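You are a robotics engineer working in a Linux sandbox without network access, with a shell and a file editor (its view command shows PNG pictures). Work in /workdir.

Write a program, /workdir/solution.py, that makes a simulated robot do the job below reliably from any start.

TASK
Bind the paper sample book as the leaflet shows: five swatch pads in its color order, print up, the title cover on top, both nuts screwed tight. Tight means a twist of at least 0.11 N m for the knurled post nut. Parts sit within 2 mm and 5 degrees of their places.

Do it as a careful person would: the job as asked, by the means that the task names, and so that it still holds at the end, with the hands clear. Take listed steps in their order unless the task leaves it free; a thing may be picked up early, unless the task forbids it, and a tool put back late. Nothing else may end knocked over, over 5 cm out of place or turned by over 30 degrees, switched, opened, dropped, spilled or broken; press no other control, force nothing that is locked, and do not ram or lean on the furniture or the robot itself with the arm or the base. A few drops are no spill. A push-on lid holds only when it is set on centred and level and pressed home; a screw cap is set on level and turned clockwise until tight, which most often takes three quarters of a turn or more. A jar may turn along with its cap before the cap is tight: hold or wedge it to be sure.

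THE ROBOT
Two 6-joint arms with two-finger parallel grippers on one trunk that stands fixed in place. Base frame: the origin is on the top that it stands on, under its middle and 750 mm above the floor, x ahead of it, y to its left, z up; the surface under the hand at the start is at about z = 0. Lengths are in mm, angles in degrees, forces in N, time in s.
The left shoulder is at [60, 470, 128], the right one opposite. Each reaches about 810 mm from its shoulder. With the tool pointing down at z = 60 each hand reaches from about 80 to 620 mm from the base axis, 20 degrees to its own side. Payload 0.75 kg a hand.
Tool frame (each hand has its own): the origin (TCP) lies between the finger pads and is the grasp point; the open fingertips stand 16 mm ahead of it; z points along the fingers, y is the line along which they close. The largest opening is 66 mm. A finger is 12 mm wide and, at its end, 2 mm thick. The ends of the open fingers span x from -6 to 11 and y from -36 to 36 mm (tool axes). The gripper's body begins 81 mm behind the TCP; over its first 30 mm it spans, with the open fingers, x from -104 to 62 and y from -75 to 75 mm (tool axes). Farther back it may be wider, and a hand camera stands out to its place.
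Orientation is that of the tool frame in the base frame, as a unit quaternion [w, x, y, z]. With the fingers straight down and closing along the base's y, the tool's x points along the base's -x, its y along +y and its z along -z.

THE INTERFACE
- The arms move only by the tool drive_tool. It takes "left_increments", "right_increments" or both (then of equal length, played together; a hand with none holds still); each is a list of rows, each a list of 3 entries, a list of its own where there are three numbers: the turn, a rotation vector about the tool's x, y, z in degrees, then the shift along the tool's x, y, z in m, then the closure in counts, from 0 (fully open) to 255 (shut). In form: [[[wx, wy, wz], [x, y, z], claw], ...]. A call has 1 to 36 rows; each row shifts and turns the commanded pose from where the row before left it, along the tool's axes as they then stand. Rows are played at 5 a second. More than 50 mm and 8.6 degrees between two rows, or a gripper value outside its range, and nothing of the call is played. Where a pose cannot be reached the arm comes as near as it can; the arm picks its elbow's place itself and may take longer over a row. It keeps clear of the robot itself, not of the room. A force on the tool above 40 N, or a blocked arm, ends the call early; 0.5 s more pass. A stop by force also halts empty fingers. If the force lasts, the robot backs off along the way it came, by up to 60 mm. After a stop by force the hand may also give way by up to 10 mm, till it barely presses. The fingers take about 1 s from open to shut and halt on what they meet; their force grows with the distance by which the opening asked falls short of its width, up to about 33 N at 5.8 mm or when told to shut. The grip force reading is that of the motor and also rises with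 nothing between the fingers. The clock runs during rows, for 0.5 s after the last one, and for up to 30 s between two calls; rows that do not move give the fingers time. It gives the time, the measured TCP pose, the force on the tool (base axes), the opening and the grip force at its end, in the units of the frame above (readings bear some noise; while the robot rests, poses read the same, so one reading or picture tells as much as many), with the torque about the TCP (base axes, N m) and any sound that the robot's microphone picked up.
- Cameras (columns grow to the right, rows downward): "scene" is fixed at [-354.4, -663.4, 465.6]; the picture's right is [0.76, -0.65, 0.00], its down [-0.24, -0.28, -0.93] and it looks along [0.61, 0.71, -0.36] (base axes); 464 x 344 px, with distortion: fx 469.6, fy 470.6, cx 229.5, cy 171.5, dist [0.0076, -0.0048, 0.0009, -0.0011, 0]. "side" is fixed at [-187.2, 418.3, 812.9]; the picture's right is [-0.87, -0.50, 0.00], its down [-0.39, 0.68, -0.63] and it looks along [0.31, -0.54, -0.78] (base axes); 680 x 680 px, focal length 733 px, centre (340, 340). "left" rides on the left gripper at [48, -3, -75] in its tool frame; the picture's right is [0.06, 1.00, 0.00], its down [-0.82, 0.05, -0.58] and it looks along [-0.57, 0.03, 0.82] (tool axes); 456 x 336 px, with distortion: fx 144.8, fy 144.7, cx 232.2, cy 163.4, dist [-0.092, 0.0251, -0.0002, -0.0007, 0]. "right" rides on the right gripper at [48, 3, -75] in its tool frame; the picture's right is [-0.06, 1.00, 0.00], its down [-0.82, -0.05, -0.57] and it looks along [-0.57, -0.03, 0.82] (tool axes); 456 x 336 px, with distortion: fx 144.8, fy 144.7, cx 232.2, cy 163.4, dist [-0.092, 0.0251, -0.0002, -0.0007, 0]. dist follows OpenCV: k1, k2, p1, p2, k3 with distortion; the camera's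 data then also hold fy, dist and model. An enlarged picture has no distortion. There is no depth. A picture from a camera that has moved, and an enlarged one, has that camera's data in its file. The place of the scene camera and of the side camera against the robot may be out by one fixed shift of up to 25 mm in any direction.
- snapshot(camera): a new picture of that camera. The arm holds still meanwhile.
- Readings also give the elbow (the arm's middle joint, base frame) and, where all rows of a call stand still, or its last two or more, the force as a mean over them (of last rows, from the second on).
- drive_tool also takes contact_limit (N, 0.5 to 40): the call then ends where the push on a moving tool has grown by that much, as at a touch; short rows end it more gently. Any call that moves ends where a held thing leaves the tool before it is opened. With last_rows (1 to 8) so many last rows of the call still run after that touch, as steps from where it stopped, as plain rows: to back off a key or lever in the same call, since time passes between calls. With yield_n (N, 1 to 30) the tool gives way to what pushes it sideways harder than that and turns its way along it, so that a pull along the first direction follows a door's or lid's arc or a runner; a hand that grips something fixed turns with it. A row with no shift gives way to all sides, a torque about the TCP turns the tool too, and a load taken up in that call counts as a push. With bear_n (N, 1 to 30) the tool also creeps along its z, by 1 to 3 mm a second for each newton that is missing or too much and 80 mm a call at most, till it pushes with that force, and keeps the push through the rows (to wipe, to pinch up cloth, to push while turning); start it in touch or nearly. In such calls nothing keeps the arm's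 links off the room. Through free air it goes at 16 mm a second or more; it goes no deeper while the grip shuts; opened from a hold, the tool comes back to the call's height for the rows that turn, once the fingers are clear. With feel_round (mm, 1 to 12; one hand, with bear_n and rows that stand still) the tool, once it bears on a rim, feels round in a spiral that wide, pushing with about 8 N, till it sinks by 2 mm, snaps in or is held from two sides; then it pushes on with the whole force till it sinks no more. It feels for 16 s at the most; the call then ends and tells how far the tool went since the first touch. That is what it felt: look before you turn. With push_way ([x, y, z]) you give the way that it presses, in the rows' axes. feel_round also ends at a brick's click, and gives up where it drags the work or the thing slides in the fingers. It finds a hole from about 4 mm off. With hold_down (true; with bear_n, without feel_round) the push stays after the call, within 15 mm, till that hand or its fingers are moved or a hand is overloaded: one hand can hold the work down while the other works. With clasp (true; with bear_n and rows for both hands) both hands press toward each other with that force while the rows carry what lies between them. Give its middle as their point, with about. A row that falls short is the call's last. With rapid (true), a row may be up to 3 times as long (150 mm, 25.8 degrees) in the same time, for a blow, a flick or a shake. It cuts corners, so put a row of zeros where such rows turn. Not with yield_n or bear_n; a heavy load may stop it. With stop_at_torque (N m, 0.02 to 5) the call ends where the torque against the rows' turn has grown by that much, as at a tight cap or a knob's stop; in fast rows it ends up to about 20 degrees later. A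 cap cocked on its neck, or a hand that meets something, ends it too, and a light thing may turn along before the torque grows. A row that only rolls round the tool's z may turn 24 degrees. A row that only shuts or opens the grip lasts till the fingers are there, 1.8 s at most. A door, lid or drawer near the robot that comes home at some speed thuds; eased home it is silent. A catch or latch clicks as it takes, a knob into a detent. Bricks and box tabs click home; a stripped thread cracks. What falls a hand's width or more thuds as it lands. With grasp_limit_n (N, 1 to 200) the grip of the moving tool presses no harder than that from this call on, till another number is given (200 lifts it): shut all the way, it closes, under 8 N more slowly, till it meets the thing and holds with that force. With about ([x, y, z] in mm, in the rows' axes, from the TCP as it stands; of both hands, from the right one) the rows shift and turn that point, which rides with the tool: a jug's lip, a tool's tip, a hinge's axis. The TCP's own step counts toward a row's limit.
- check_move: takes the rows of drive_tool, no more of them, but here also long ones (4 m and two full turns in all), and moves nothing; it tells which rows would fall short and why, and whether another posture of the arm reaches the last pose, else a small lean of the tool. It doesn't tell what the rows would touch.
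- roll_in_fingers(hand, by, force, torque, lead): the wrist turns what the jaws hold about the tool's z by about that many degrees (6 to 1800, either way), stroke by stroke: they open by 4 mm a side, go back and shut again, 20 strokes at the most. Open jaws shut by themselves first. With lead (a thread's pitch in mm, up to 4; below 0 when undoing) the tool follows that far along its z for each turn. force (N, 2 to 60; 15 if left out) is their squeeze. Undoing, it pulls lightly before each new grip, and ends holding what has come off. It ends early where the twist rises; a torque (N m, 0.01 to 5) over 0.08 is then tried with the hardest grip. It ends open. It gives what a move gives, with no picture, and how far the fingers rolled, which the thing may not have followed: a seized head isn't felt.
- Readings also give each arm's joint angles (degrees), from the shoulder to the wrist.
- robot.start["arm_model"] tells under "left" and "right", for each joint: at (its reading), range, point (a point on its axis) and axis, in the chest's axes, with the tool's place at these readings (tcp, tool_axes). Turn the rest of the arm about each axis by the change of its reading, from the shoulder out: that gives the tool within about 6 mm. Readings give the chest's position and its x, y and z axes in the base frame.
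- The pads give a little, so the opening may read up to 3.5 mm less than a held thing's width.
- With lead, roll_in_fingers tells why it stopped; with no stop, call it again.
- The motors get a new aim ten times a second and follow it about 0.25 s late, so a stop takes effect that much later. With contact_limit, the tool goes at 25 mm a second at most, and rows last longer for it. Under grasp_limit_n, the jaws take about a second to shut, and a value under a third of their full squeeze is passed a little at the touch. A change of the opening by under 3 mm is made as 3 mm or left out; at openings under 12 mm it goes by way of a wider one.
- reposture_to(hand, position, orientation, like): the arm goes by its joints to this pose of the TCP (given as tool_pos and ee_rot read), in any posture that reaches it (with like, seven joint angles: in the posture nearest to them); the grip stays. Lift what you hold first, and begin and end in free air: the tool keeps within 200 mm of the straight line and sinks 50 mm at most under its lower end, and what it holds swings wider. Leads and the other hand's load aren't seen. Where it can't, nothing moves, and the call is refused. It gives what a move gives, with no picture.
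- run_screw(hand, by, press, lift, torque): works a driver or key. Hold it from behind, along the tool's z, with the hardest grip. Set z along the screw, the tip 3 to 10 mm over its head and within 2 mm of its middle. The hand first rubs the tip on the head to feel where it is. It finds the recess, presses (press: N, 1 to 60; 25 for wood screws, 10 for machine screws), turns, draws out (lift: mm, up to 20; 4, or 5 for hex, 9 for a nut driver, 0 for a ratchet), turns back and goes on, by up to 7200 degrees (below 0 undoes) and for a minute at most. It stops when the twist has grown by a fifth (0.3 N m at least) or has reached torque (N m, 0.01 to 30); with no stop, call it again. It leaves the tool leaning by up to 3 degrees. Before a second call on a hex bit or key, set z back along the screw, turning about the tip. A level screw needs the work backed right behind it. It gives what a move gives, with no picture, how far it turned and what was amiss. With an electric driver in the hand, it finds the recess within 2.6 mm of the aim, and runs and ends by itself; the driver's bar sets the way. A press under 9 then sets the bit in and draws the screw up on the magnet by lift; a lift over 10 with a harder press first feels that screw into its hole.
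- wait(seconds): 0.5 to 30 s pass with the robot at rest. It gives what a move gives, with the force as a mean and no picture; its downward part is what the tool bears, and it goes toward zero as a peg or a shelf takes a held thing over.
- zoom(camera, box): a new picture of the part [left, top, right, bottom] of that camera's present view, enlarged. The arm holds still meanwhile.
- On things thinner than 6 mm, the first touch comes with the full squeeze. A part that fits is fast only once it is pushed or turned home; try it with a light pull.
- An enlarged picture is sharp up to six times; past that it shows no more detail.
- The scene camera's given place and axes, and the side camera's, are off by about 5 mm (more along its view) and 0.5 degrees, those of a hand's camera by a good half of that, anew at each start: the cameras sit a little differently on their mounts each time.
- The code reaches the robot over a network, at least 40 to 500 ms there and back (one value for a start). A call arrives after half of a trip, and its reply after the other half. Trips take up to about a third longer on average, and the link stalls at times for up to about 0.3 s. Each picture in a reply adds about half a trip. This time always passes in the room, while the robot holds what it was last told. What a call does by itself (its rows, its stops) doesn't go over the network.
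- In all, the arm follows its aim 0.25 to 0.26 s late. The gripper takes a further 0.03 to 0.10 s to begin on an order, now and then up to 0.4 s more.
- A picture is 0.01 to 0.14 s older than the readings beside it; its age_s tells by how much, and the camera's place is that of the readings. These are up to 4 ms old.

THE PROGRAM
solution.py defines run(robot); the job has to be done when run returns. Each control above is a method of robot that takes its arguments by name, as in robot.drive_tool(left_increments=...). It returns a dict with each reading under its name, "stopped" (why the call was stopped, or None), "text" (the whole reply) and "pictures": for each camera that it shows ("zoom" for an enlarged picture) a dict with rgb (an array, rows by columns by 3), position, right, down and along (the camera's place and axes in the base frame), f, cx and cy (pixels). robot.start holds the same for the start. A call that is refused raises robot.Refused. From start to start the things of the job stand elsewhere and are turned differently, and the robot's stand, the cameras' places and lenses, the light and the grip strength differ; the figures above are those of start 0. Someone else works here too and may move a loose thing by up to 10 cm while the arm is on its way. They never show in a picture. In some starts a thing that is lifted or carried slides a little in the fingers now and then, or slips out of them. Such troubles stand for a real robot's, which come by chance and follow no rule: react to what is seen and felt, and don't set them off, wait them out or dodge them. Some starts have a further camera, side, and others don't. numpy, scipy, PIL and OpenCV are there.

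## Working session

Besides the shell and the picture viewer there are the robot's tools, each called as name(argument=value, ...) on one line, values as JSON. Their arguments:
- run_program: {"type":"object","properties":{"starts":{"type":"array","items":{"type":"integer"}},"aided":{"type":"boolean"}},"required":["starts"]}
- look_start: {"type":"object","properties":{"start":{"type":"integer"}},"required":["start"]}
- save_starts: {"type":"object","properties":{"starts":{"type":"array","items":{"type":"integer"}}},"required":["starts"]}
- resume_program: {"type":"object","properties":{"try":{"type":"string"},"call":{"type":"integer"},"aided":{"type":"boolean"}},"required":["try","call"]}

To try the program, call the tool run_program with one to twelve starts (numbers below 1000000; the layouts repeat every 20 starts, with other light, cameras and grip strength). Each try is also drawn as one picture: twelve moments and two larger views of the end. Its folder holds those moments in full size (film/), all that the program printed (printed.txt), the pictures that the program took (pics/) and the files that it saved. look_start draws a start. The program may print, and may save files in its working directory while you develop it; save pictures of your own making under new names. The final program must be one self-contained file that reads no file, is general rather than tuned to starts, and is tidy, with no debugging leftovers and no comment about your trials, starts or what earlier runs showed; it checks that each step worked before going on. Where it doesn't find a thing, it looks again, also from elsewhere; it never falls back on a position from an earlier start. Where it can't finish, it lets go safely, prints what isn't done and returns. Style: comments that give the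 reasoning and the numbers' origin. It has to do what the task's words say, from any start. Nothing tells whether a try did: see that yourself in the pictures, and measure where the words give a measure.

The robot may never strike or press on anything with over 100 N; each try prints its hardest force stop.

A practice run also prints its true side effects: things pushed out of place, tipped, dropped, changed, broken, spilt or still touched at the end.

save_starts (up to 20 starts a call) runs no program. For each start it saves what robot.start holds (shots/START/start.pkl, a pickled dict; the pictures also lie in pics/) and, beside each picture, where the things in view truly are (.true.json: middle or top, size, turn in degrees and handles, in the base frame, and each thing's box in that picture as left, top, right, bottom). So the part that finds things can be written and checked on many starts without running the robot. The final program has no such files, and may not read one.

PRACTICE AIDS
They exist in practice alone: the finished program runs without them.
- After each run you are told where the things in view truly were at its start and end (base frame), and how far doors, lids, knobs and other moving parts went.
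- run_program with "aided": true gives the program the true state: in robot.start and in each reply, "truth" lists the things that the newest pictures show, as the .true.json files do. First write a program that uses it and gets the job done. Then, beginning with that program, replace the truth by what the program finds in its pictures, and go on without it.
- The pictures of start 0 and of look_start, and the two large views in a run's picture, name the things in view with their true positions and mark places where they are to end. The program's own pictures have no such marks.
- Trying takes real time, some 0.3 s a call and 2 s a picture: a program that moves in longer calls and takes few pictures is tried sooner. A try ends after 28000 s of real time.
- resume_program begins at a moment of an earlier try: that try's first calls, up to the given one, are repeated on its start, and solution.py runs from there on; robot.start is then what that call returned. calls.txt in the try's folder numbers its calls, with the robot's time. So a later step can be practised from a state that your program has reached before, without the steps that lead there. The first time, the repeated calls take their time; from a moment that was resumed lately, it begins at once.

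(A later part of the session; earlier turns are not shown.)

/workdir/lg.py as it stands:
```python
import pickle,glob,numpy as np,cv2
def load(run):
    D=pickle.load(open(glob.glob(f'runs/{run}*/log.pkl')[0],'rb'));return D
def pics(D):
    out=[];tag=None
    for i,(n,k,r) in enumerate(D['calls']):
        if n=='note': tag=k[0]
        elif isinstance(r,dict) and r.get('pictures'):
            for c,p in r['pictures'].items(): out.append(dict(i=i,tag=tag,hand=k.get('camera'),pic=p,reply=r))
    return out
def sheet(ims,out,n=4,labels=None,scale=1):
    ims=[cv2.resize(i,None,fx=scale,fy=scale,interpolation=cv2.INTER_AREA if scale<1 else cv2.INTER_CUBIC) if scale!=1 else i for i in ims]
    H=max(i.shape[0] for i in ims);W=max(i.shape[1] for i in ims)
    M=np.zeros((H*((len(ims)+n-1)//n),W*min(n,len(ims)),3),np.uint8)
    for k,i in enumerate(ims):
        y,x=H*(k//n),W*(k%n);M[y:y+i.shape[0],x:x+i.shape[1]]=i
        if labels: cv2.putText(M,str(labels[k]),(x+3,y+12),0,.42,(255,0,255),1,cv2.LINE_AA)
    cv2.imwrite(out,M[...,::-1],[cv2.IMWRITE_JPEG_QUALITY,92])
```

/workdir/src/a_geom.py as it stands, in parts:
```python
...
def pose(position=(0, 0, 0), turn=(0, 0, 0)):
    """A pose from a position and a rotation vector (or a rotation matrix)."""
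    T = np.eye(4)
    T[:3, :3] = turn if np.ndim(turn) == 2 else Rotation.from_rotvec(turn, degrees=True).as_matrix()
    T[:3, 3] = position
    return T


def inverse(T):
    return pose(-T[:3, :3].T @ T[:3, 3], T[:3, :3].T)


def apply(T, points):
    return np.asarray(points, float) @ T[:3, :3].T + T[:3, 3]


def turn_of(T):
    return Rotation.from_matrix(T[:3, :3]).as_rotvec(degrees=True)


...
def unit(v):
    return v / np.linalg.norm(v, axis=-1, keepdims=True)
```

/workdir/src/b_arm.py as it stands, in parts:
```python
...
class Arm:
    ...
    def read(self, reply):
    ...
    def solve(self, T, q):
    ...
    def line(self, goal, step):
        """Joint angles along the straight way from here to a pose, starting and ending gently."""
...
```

View /workdir/v/a.jpg

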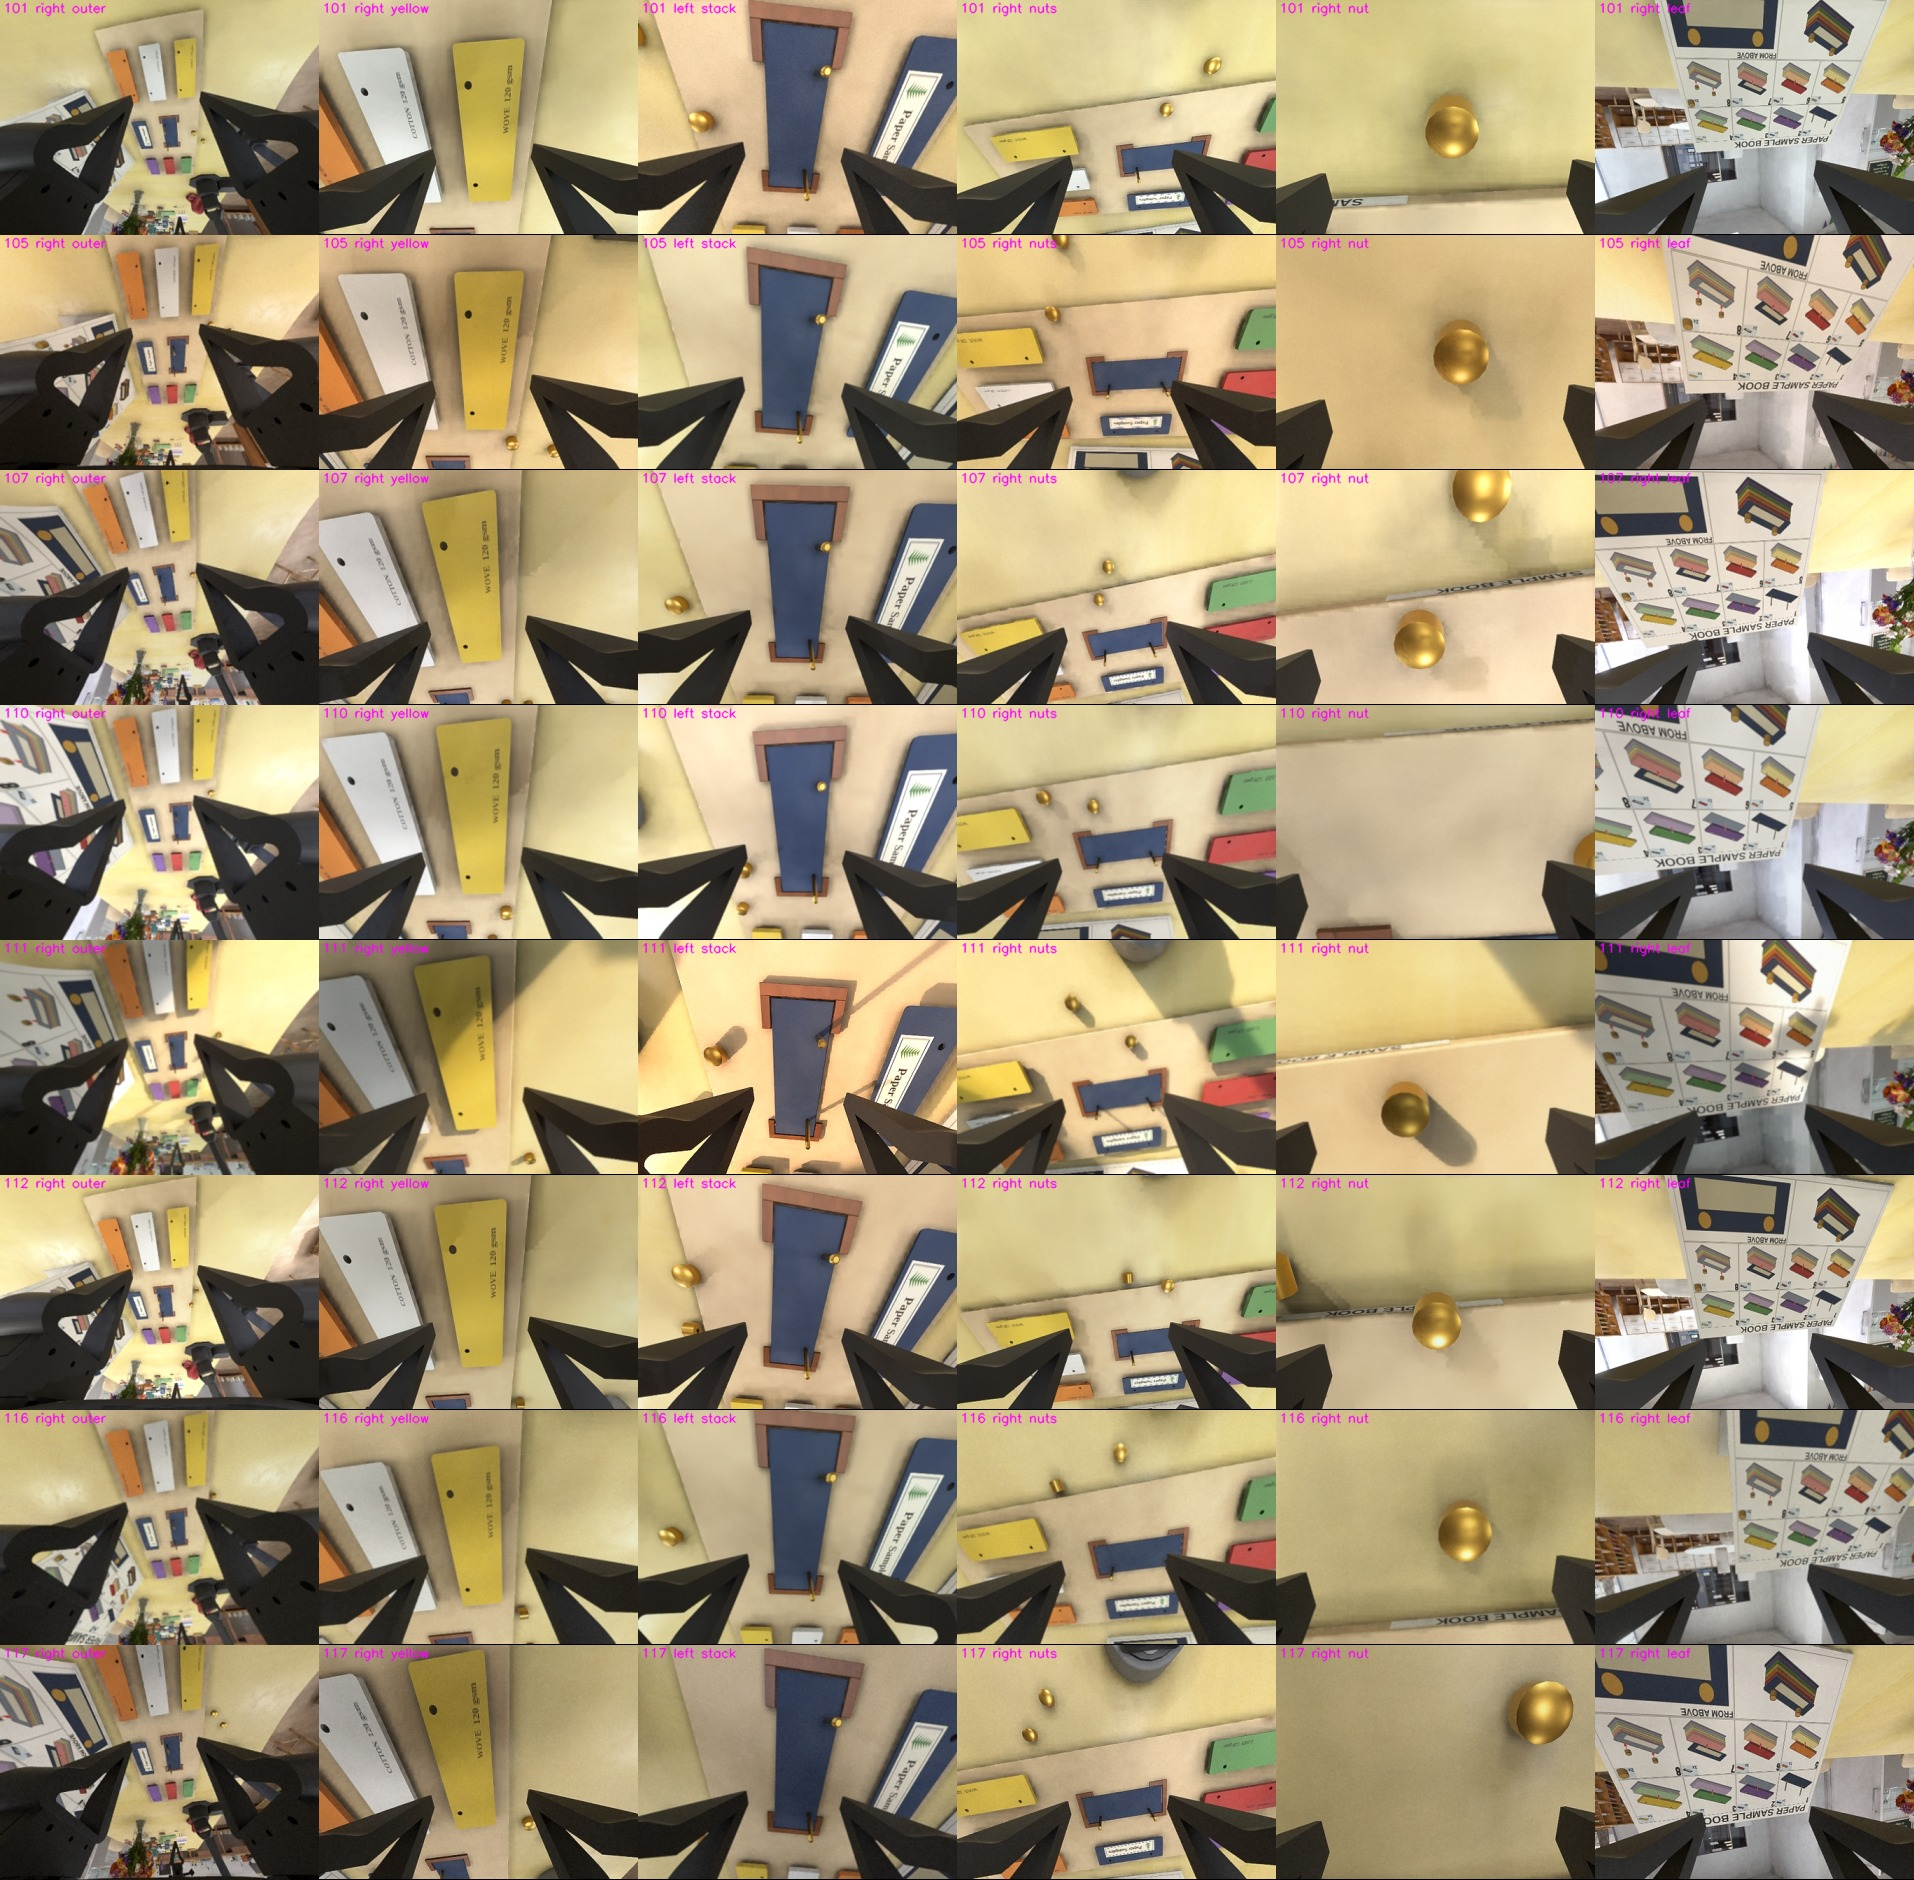

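```bash
cd /workdir; cat > f1.py <<'E'
from lg import *
exec(open('src/a_geom.py').read())
np.set_printoptions(suppress=True,precision=2,linewidth=200)
def camera(p): return pose(p['position'],Rotation.from_matrix(np.array([p['right'],p['down'],p['along']]).T).as_matrix())
ims=[];res=[]
for s in (101,105,107,110,111,112,116,117):
    D=load('008_start%d'%s);P=pics(D);st=D['start']
    for h in('left','right'):
        w,x,y,z=st[h+'_ee_rot'];M=inverse(pose(st[h+'_tool_pos'],Rotation.from_quat([x,y,z,w]).as_matrix()))@camera(st['pictures'][h])
        p=[p for p in P if p['hand']==h and p['tag']=='fingers'][0]['pic']
        if s==101: print(h,M[:3,3],turn_of(M),p['f'],p['cx'],p['cy'],st['pictures'][h]['f'])
        ims.append(p['rgb'])
        res.append((s,h,M[:3,3],st['pictures'][h]['f'],st['pictures'][h]['cx'],st['pictures'][h]['cy'],st['pictures'][h]['dist'][:2]))
for r in res[::4]:print(r)
sheet([np.clip(255*(i/255.)**.6,0,255).astype(np.uint8) for i in ims[:6]],'v/a.jpg',3)
E
python3 f1.py
```

```text
left [ 48.15  -2.6  -75.14] [-28.12 -26.4   83.72] 438.2 228.2 232.5 144.8
right [ 47.24   2.77 -73.68] [-26.97 -28.56  90.2 ] 438.2 228.2 232.5 144.8
(101, 'left', array([ 48.15,  -2.6 , -75.14]), 144.8, 232.2, 163.4, array([-0.09,  0.03]))
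(107, 'left', array([ 48.  ,  -2.6 , -75.15]), 144.8, 232.2, 163.4, array([-0.09,  0.03]))
(111, 'left', array([ 48.1 ,  -2.74, -75.14]), 144.8, 232.2, 163.4, array([-0.09,  0.03]))
(116, 'left', array([ 47.85,  -2.4 , -74.94]), 144.8, 232.2, 163.4, array([-0.09,  0.03]))
```

View /workdir/v/a.jpg

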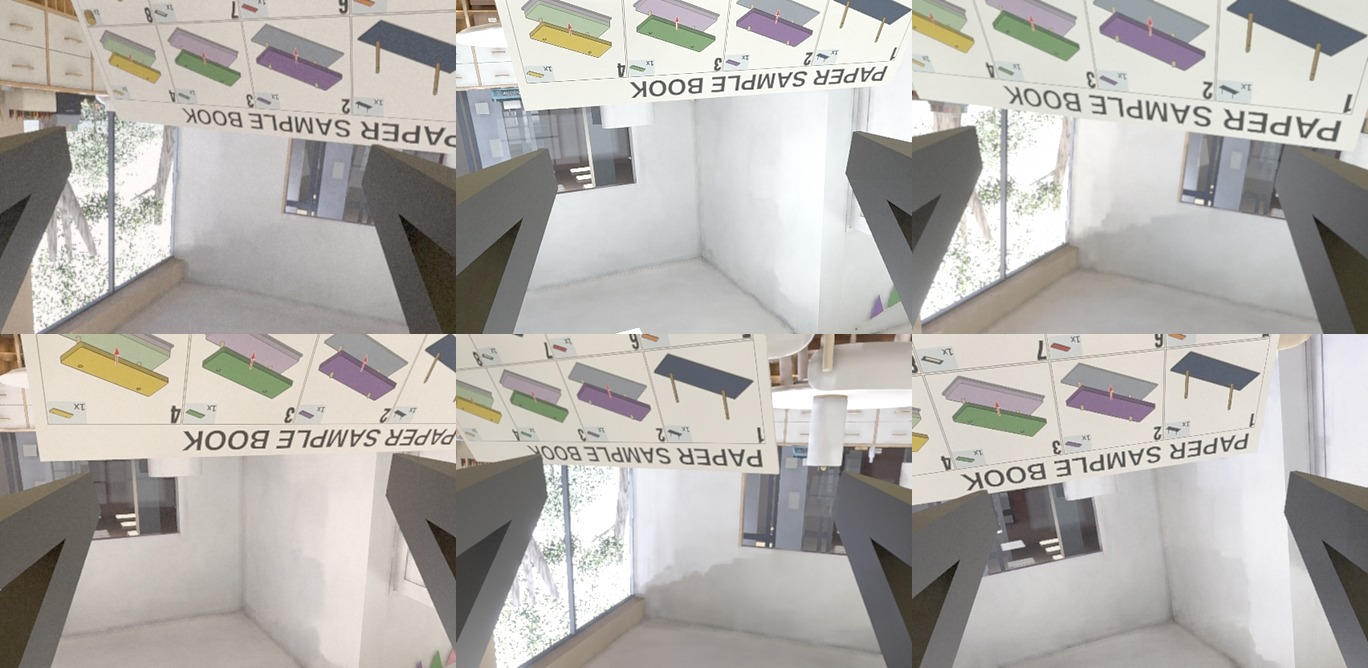

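```bash
cd /workdir; cat > c1.py <<'E'
from lg import *
np.set_printoptions(suppress=True,precision=2,linewidth=200)
def feat(rgb):
    l=np.log(rgb.astype(float)+8);return np.stack([l[...,0]-l[...,1],l[...,1]-l[...,2],l.mean(-1)],-1)
S={}
im=np.full((700,700,3),255,np.uint8);H=np.zeros((700,700,3));N=np.zeros((700,700))
for s in (101,105,107,110,111,112,116,117):
    for p in pics(load('008_start%d'%s)):
        rgb=p['pic']['rgb'];f=feat(cv2.GaussianBlur(rgb,(0,0),1.2))
        if p['tag'] in('purple','red','green','yellow','orange','white','stack'):
            S.setdefault(p['tag'],[]).append(np.median(f[120:200,222:245].reshape(-1,3),0))
        if p['tag']=='nuts': S.setdefault('median',[]).append(np.median(f[:220].reshape(-1,3),0))
        if p['tag']=='stack': S.setdefault('board',[]).append(np.median(f[:15,100:350].reshape(-1,3),0));S.setdefault('finger',[]).append(np.median(f[245:255,90:110].reshape(-1,3),0))
        if p['tag'] in('purple','red','green','yellow','orange','white','stack','nut'):
            u=np.clip((f[...,0]*250+250).astype(int),0,699);v=np.clip((450-f[...,1]*250).astype(int),0,699)
            np.add.at(H,(v,u),rgb);np.add.at(N,(v,u),1)
for k,v in S.items(): v=np.array(v);print(k,v.mean(0),v.min(0),v.max(0))
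m=N>12;im[m]=(H[m]/N[m][:,None])
for t in np.arange(-1,2,.5):
    cv2.line(im,(int(t*250+250),0),(int(t*250+250),699),(0,0,0));cv2.line(im,(0,int(450-t*250)),(699,int(450-t*250)),(0,0,0))
    cv2.putText(im,str(t),(int(t*250+252),695),0,.4,(0,0,0));cv2.putText(im,str(t),(2,int(448-t*250)),0,.4,(0,0,0))
cv2.imwrite('v/a.png',im[...,::-1])
E
python3 c1.py
```

```text
purple [ 0.29 -0.42  4.87] [ 0.24 -0.47  4.55] [ 0.41 -0.31  5.1 ]
red [0.82 0.07 4.58] [0.74 0.03 4.38] [0.92 0.12 4.77]
green [-0.28  0.4   4.89] [-0.33  0.35  4.56] [-0.16  0.5   5.01]
stack [-0.13 -0.24  4.41] [-0.18 -0.29  4.17] [ 0.   -0.14  4.62]
board [0.17 0.23 5.11] [0.08 0.16 4.5 ] [0.37 0.37 5.45]
finger [0.09 0.13 3.84] [0.03 0.04 3.48] [0.26 0.28 4.17]
yellow [0.14 0.83 4.9 ] [0.11 0.78 4.79] [0.19 0.89 4.98]
orange [0.46 0.63 4.66] [0.43 0.59 4.46] [0.5  0.68 4.78]
white [0.01 0.03 5.27] [-0.02  0.    5.  ] [0.07 0.08 5.39]
median [0.09 0.3  5.27] [0.06 0.26 5.19] [0.14 0.34 5.34]
```

View /workdir/v/a.png

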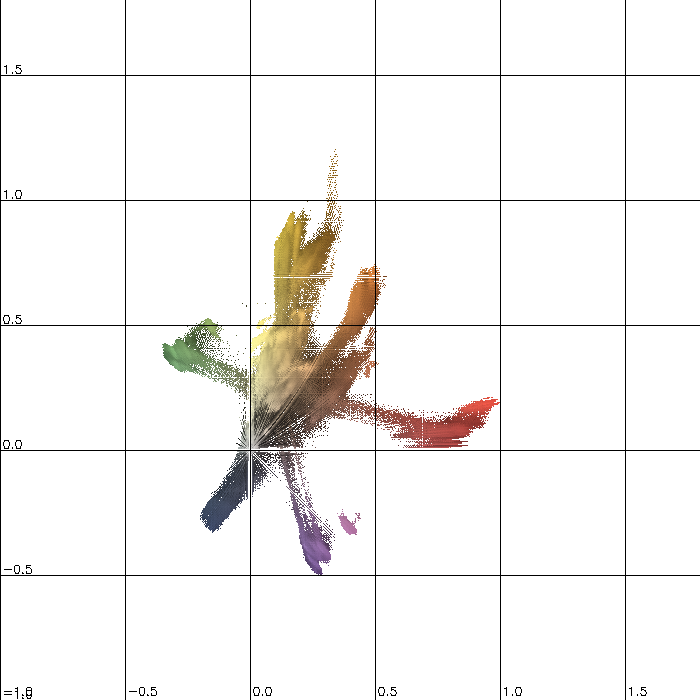

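```bash
cd /workdir; cat > src/c_see.py <<'E'


# ---------------------------------------------------------------- the things (sizes in mm, measured in enlarged pictures)

# Colours as (log red/green, log green/blue): shade leaves these alone, a colour cast shifts them by 0.13 at most.
COLOURS = {
    "purple": (0.30, -0.40), "red": (0.83, 0.08), "green": (-0.27, 0.41), "yellow": (0.16, 0.83),
    "orange": (0.50, 0.66), "white": (0.01, 0.02), "navy": (-0.14, -0.22), "wood": (0.45, 0.24),
    "board": (0.17, 0.24), "table": (0.08, 0.40), "sunlit table": (0.22, 0.46),
}
PAD_COLOURS = ["purple", "red", "green", "yellow", "orange", "white"]

BOARD_TOP = 12.0        # above the table
BATTEN_TOP = 20.0       # where the pads and the title cover lie at first
BACK_TOP = 15.0
POST_TOP = 65.0
PAD = (146.0, 50.0, 8.0)
COVER = (150.0, 54.0, 3.0)
HOLES = np.array([[48.0, 16.0, 0.0], [-48.0, 16.0, 0.0]])   # from the middle of the printed face; posts alike
HOLE_RADIUS, POST_RADIUS = 2.9, 2.5
NUT_RADIUS, NUT_HEIGHT = 9.0, 14.0
FINGERTIP = 16.0        # ahead of the TCP


def circle(radius, centre=(0, 0, 0), count=24):
    a = np.arange(count) * 2 * np.pi / count
    return np.c_[radius * np.cos(a), radius * np.sin(a), np.zeros(count)] + centre


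def slab(size, rounding=3.0, top=(0, 0, 0)):
    """Corner points of a plate with rounded corners, from the middle of its top face."""
    arcs = circle(rounding, count=12) @ pose(turn=(0, 0, 15))[:3, :3]
    face = arcs + np.sign(arcs) * [size[0] / 2 - rounding, size[1] / 2 - rounding, 0] + top
    return np.vstack([face, face - [0, 0, size[2]]])


def rod(radius, bottom, top):
    return np.vstack([circle(radius, bottom), circle(radius, top)])


class Outline:
    """A convex piece of a thing. The fit looks for its silhouette.

    kind: "solid" has the colour inside, "hole" has it outside, "edge" is any sharp step."""

    def __init__(self, corners, colour=None, kind="solid", spacing=4.0):
        self.corners, self.colour, self.kind, self.spacing = np.asarray(corners, float), colour, kind, spacing

    def samples(self, view, T):
        """Points on the silhouette (in the thing's frame), and the outward normals in the picture."""
        pixels = view.project(apply(T, self.corners))
        hull = cv2.convexHull(pixels.astype(np.float32), returnPoints=False)[:, 0]
        a, b = hull, np.roll(hull, -1)
        along = pixels[b] - pixels[a]
        ends = np.cumsum(np.linalg.norm(along, axis=1))
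        count = int(np.clip(ends[-1] / self.spacing, 10, 240))
        way = (np.arange(count) + 0.5) * ends[-1] / count
        k = np.searchsorted(ends, way)
        part = 1 - (ends[k] - way) / np.linalg.norm(along[k], axis=1)
        points = self.corners[a[k]] + part[:, None] * (self.corners[b[k]] - self.corners[a[k]])
        return points, unit(along[k])[:, ::-1] * [1, -1]


class Part:
    """A swatch pad or a cover. Its frame: the middle of the printed face, x along it, y toward the holes."""

    def __init__(self, name, colour, size):
        self.name, self.colour, self.size, self.thickness = name, colour, size, size[2]
        self.body = [Outline(slab(size), colour)]
        self.holes = [Outline(circle(HOLE_RADIUS, hole), colour, "hole", 2.0) for hole in HOLES]


# ---------------------------------------------------------------- pictures

class View:
    """An enlarged picture (it has no distortion), and the pose of its camera."""

    def __init__(self, picture, camera):
        self.camera, self.f, self.centre = camera, picture["f"], np.array([picture["cx"], picture["cy"]])
        self.rgb = cv2.GaussianBlur(picture["rgb"].astype(np.float32), (0, 0), 0.7)
        self.shape = self.rgb.shape[:2]
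        logs = np.log(cv2.GaussianBlur(self.rgb, (0, 0), 0.7) + 8)      # + 8 quiets the grain in the dark
        self.tint = logs[..., :2] - logs[..., 1:]
        self.distance = {name: np.linalg.norm(self.tint - np.float32(tint), axis=2) for name, tint in COLOURS.items()}
        self.hidden = np.zeros(self.shape, np.uint8)
        self.known = {}

    def project(self, points):
        seen = apply(inverse(self.camera), points)
        return self.f * seen[..., :2] / np.maximum(seen[..., 2:], 1) + self.centre

    def on_plane(self, pixels, plane):
        """Where the rays through these pixels meet the x-y plane of a pose, in that pose's frame."""
        camera = inverse(plane) @ self.camera
        flat = (np.asarray(pixels, float) - self.centre) / self.f
        rays = np.concatenate([flat, np.ones_like(flat[..., :1])], axis=-1) @ camera[:3, :3].T
        return camera[:3, 3] - rays * camera[2, 3] / np.minimum(rays[..., 2:], -0.05)

    def hide(self, points):
        hull = cv2.convexHull(np.clip(self.project(points), -5000, 5000).astype(np.int32))
        cv2.fillConvexPoly(self.hidden, hull, 1)

    def pick(self, image, pixels):
        x, y = np.moveaxis(np.asarray(pixels, np.float32).reshape(len(pixels), -1, 2), -1, 0)
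        values = cv2.remap(image, x, y, cv2.INTER_LINEAR, borderMode=cv2.BORDER_REPLICATE)
        return values.reshape(np.shape(pixels)[:-1] + image.shape[2:])

    def shows(self, pixels, margin=3):
        inside = np.all((pixels > margin) & (pixels < np.array(self.shape[::-1]) - 1 - margin), axis=-1)
        return inside & (self.pick(self.hidden, pixels) == 0)

    def likeness(self, colour):
        """From 0 to 1 for each pixel: whether this is the nearest of the known colours."""
        if colour not in self.known:
            if colour == "black":
                lead = 0.3 * np.log(0.5 * np.median(self.rgb) / (self.rgb.max(axis=2) + 1))
            elif colour == "brass":         # like the yellow paper, but redder, and paler in its gleam
                lead = np.minimum(self.tint[..., 1] - 0.57, 0.5 * self.tint[..., 1] + 0.05 - self.tint[..., 0])
            else:
                lead = np.min([d for name, d in self.distance.items() if name != colour], 0) - self.distance[colour]
            self.known[colour] = (0.5 + 0.5 * np.tanh(lead / 0.08)).astype(np.float32)
        return self.known[colour]

    def blobs(self, colour, least):
        """The outlines (pixels) of the patches of one colour, largest first."""
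        mask = ((self.likeness(colour) > 0.5) & (self.hidden == 0)).astype(np.uint8)
        mask = cv2.morphologyEx(mask, cv2.MORPH_OPEN, np.ones((3, 3), np.uint8))
        found = cv2.findContours(mask, cv2.RETR_EXTERNAL, cv2.CHAIN_APPROX_NONE)[0]
        return [c[:, 0] for c in sorted(found, key=cv2.contourArea, reverse=True) if cv2.contourArea(c) > least]


def find_edges(view, outline, T, reach):
    """Searches so many pixels to either side of a silhouette for the thing's real edge.

    Gives the points that are in view, their normals, the pixels of the edge, and how plain it is."""
    points, normals = outline.samples(view, T)
    pixels = view.project(apply(T, points))
    seen = view.shows(pixels)
    points, normals, pixels = points[seen], normals[seen], pixels[seen]
    if not len(points):
        return points, normals, pixels, np.zeros(0)
    steps = np.arange(-reach - 3, reach + 3.1, 0.5)
    line = pixels[:, None] + steps[:, None] * normals[:, None]
    aside = normals[:, None, ::-1] * [1, -1]
    rgb = sum(view.pick(view.rgb, line + k * aside) for k in (-1, 0, 1)) / 3
    inner, outer = rgb[:, 4:-8], rgb[:, 8:-4]
    jump = np.linalg.norm(outer - inner, axis=2)
    score = jump / (np.linalg.norm(outer + inner, axis=2) / 2 + 40)
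    if outline.kind == "hole":
        score *= inner.sum(axis=2) < outer.sum(axis=2)
    if outline.kind != "edge":
        like = view.pick(view.likeness(outline.colour), line)
        score *= like[:, 12:] if outline.kind == "hole" else like[:, :-12] * (1 - 0.85 * like[:, 12:])
    score *= view.shows(line[:, 6:-6], 1) * np.exp(-0.5 * (steps[6:-6] / reach) ** 2)
    rows, best = np.arange(len(points)), score.argmax(axis=1)
    strength = score[rows, best]
    for _ in range(3):      # the colour tells which edge it is, the steepest place tells where exactly
        best = np.clip(best, 1, jump.shape[1] - 2)
        best += np.argmax([jump[rows, best + k] for k in (-1, 0, 1)], axis=0) - 1
    best = np.clip(best, 1, jump.shape[1] - 2)
    a, b, c = (jump[rows, best + k] for k in (-1, 0, 1))
    offset = steps[6:-6][best] + np.clip(0.25 * (a - c) / np.minimum(a - 2 * b + c, -1e-6), -0.5, 0.5)
    return points, normals, pixels + offset[:, None] * normals, np.clip(strength / 0.05 - 0.4, 0, 1)


class Fit:
    """The pose at which a thing's outlines lie on the edges in a picture.

    slack: how far the guess may be off, as (mm along x, y, z, degrees about them) in the thing's frame.
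    share: the part of the visible outline that has an edge within 1.2 pixels; count: so many points."""

    def __init__(self, view, outlines, guess, slack, reaches=(20, 12, 7, 4, 2.5, 2.5)):
        self.T, self.share, self.count = guess, 0.0, 0
        x, slack = np.zeros(6), np.asarray(slack, float)
        for reach in reaches:
            points, normals, edges, plain = map(np.concatenate, zip(*(find_edges(view, o, self.T, reach) for o in outlines)))
            if plain.sum() < 6:
                self.share, self.count = 0.0, 0
                return

            def misses(x):
                return ((view.project(apply(guess @ pose(x[:3], x[3:]), points)) - edges) * normals).sum(axis=1)

            scale = max(reach / 4, 0.5)
            miss = misses(x)
            J = np.transpose([(misses(x + 1e-3 * e) - miss) / 1e-3 for e in np.eye(6)])
            for soft in (3, 2, 1, 1):       # stray edges count less and less
                weight = plain / (1 + (miss / (soft * scale)) ** 2) ** 2 / (2 * scale) ** 2
                x = x - np.linalg.solve(J.T @ (J * weight[:, None]) + np.diag(slack ** -2.0),
                                        J.T @ (weight * miss) + x / slack ** 2)
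                miss = misses(x)
            self.T = guess @ pose(x[:3], x[3:])
            self.count = int(np.sum((np.abs(miss) < 1.2) & (plain > 0.2)))
            self.share = self.count / len(points)


def share_on_edges(view, outlines, T, within=1.5):
    """How much of these outlines is seen where this pose puts them (0 if they are out of view)."""
    points, normals, edges, plain = map(np.concatenate, zip(*(find_edges(view, o, T, 3) for o in outlines)))
    if len(points) < 6:
        return 0.0
    return np.mean((np.linalg.norm(view.project(apply(T, points)) - edges, axis=1) < within) & (plain > 0.2))


def patches(view, colour, height, least=40):
    """For each patch of a colour, taken to lie level at that height: its pose, length, width, and area."""
    level, found = pose((0, 0, height)), []
    for blob in view.blobs(colour, least):
        flat = view.on_plane(blob, level)[:, :2].astype(np.float32)
        middle, (a, b), angle = cv2.minAreaRect(flat)
        T = pose((*middle, height), (0, 0, angle if a > b else angle + 90))
        found.append((T, max(a, b), min(a, b), cv2.contourArea(flat)))
    return found
E
cat > dv.py <<'E'
from lg import *
import os
np.set_printoptions(suppress=True,precision=2,linewidth=200)
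for f in ('a_geom','b_arm','c_see'): exec(open(f'src/{f}.py').read())
def camera(p): return pose(p['position'],Rotation.from_matrix(np.array([p['right'],p['down'],p['along']]).T).as_matrix())
class FakeRobot:
    def __init__(s,start): s.start=start
def mount_of(st,h):
    w,x,y,z=st[h+'_ee_rot'];return inverse(pose(st[h+'_tool_pos'],Rotation.from_quat([x,y,z,w]).as_matrix()))@camera(st['pictures'][h])
def draw(view,outlines,T,im=None,s=2,col=(0,255,0)):
    if im is None:
        im=cv2.resize(view.rgb.astype(np.uint8),None,fx=s,fy=s,interpolation=cv2.INTER_CUBIC)
        m=cv2.resize(view.hidden,None,fx=s,fy=s,interpolation=cv2.INTER_NEAREST)>0;im[m]=im[m]//2+np.uint8([0,40,60])
    for o in outlines:
        p,n=o.samples(view,T)
        for u in view.project(apply(T,p)):
            if abs(u).max()<3000: cv2.circle(im,tuple(np.round(((u+.5)*s-.5)*8).astype(int).tolist()),6,col,-1,cv2.LINE_AA,3)
    return im
STARTS=(101,105,107,110,111,112,116,117)
E
cat > f2.py <<'E'
from dv import *
# finger silhouettes: lines in each picture -> corner rays in the tool frame
rows=[]
for s in STARTS:
    D=load('008_start%d'%s)
    for h in('left','right'):
        M=mount_of(D['start'],h);acc=[]
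        for p in pics(D):
            if p['hand']!=h or p['tag'] not in('stack','green','yellow','red','white'): continue
            v=View(p['pic'],M);out=[]
            for sg in(-1,1):
                # three lines per finger, each fitted as a thin free piece
                C=np.array([[6,33*sg,16],[-6,33*sg,16],[-24,33*sg,-20],[22,52*sg,-20],[6,35*sg,16],[-24,52*sg,-20]],float)
                o=Outline(C,'black',spacing=2)
                T=Fit(v,[o],np.eye(4),[3,3,3,.5,.5,.5],(16,10,6)).T
                pts,nrm,edges,pl=find_edges(v,o,T,8)
                tip=(pts[:,2]>15.9)&(abs(pts[:,0])<4.5);inner=(pts[:,0]<-7)&(pts[:,2]>-12)&(abs(pts[:,1])<34);top=(pts[:,0]>7)&(pts[:,2]>-12)
                L=[]
                for m in(top,tip,inner):
                    m=m&(pl>.5)
                    if m.sum()<4: break
                    a=cv2.fitLine(edges[m].astype(np.float32),cv2.DIST_WELSCH,1,.01,.01).ravel();L.append(np.cross([a[2],a[3],1],[a[2]+a[0],a[3]+a[1],1]))
                if len(L)<3: out=None;break
                c1=np.cross(L[0],L[1]);c1=c1[:2]/c1[2];c2=np.cross(L[1],L[2]);c2=c2[:2]/c2[2]
                d0=unit(np.array([L[0][1],-L[0][0]]));d0*=np.sign(d0[0]*sg);d2=unit(np.array([L[2][1],-L[2][0]]));d2*=np.sign(d2[1])
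                U=np.array([c1,c2,c1+70*d0,c2+70*d2]);r=np.c_[(U-v.centre)/v.f,np.ones(4)]@M[:3,:3].T
                o_=M[:3,3];P1=o_+r[0]*(16-o_[2])/r[0,2];P2=o_+r[1]*(16-o_[2])/r[1,2]
                P4=o_+r[3]*(P2[1]-o_[1])/r[3,1]; P3=o_+r[2]*(-6-o_[2])/r[2,2]
                out.append(np.r_[P1[:2],P2[:2],P3[:2]-P1[:2],(P4-P2)[[0,2]]])
            if out: acc.append(out)
        a=np.median(acc,0);rows.append(a);print(s,h[0],M[:3,3],a[0,:4],a[1,:4],'sd',np.std(acc,0)[:,:4].mean().round(2),len(acc))
rows=np.array(rows);print(rows.mean(0));print(rows.std(0));print(rows[0::2].mean(0));print(rows[1::2].mean(0))
E
python3 f2.py
```

```text
101 l [ 48.15  -2.6  -75.14] [ 11.62 -32.72   5.67 -34.74] [10.54 32.09 -0.5  32.04] sd 0.82 3
101 r [ 47.24   2.77 -73.68] [  9.04 -30.35  -3.67 -31.09] [ 9.49 35.49 -0.65 37.09] sd 0.36 3
105 l [ 48.    -2.55 -74.95] [ 11.44 -33.37   2.74 -35.92] [10.61 31.72 -1.78 33.01] sd 2.12 3
numpy/_core/fromnumeric.py:3860: RuntimeWarning: Mean of empty slice.
  return _methods._mean(a, axis=axis, dtype=dtype,
numpy/_core/_methods.py:144: RuntimeWarning: invalid value encountered in scalar divide
  ret = ret.dtype.type(ret / rcount)
Traceback (most recent call last):
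  File "/workdir/f2.py", line 31, in <module>
    a=np.median(acc,0);rows.append(a);print(s,h[0],M[:3,3],a[0,:4],a[1,:4],'sd',np.std(acc,0)[:,:4].mean().round(2),len(acc))
                                                           ~^^^^^^
IndexError: invalid index to scalar variable.
```

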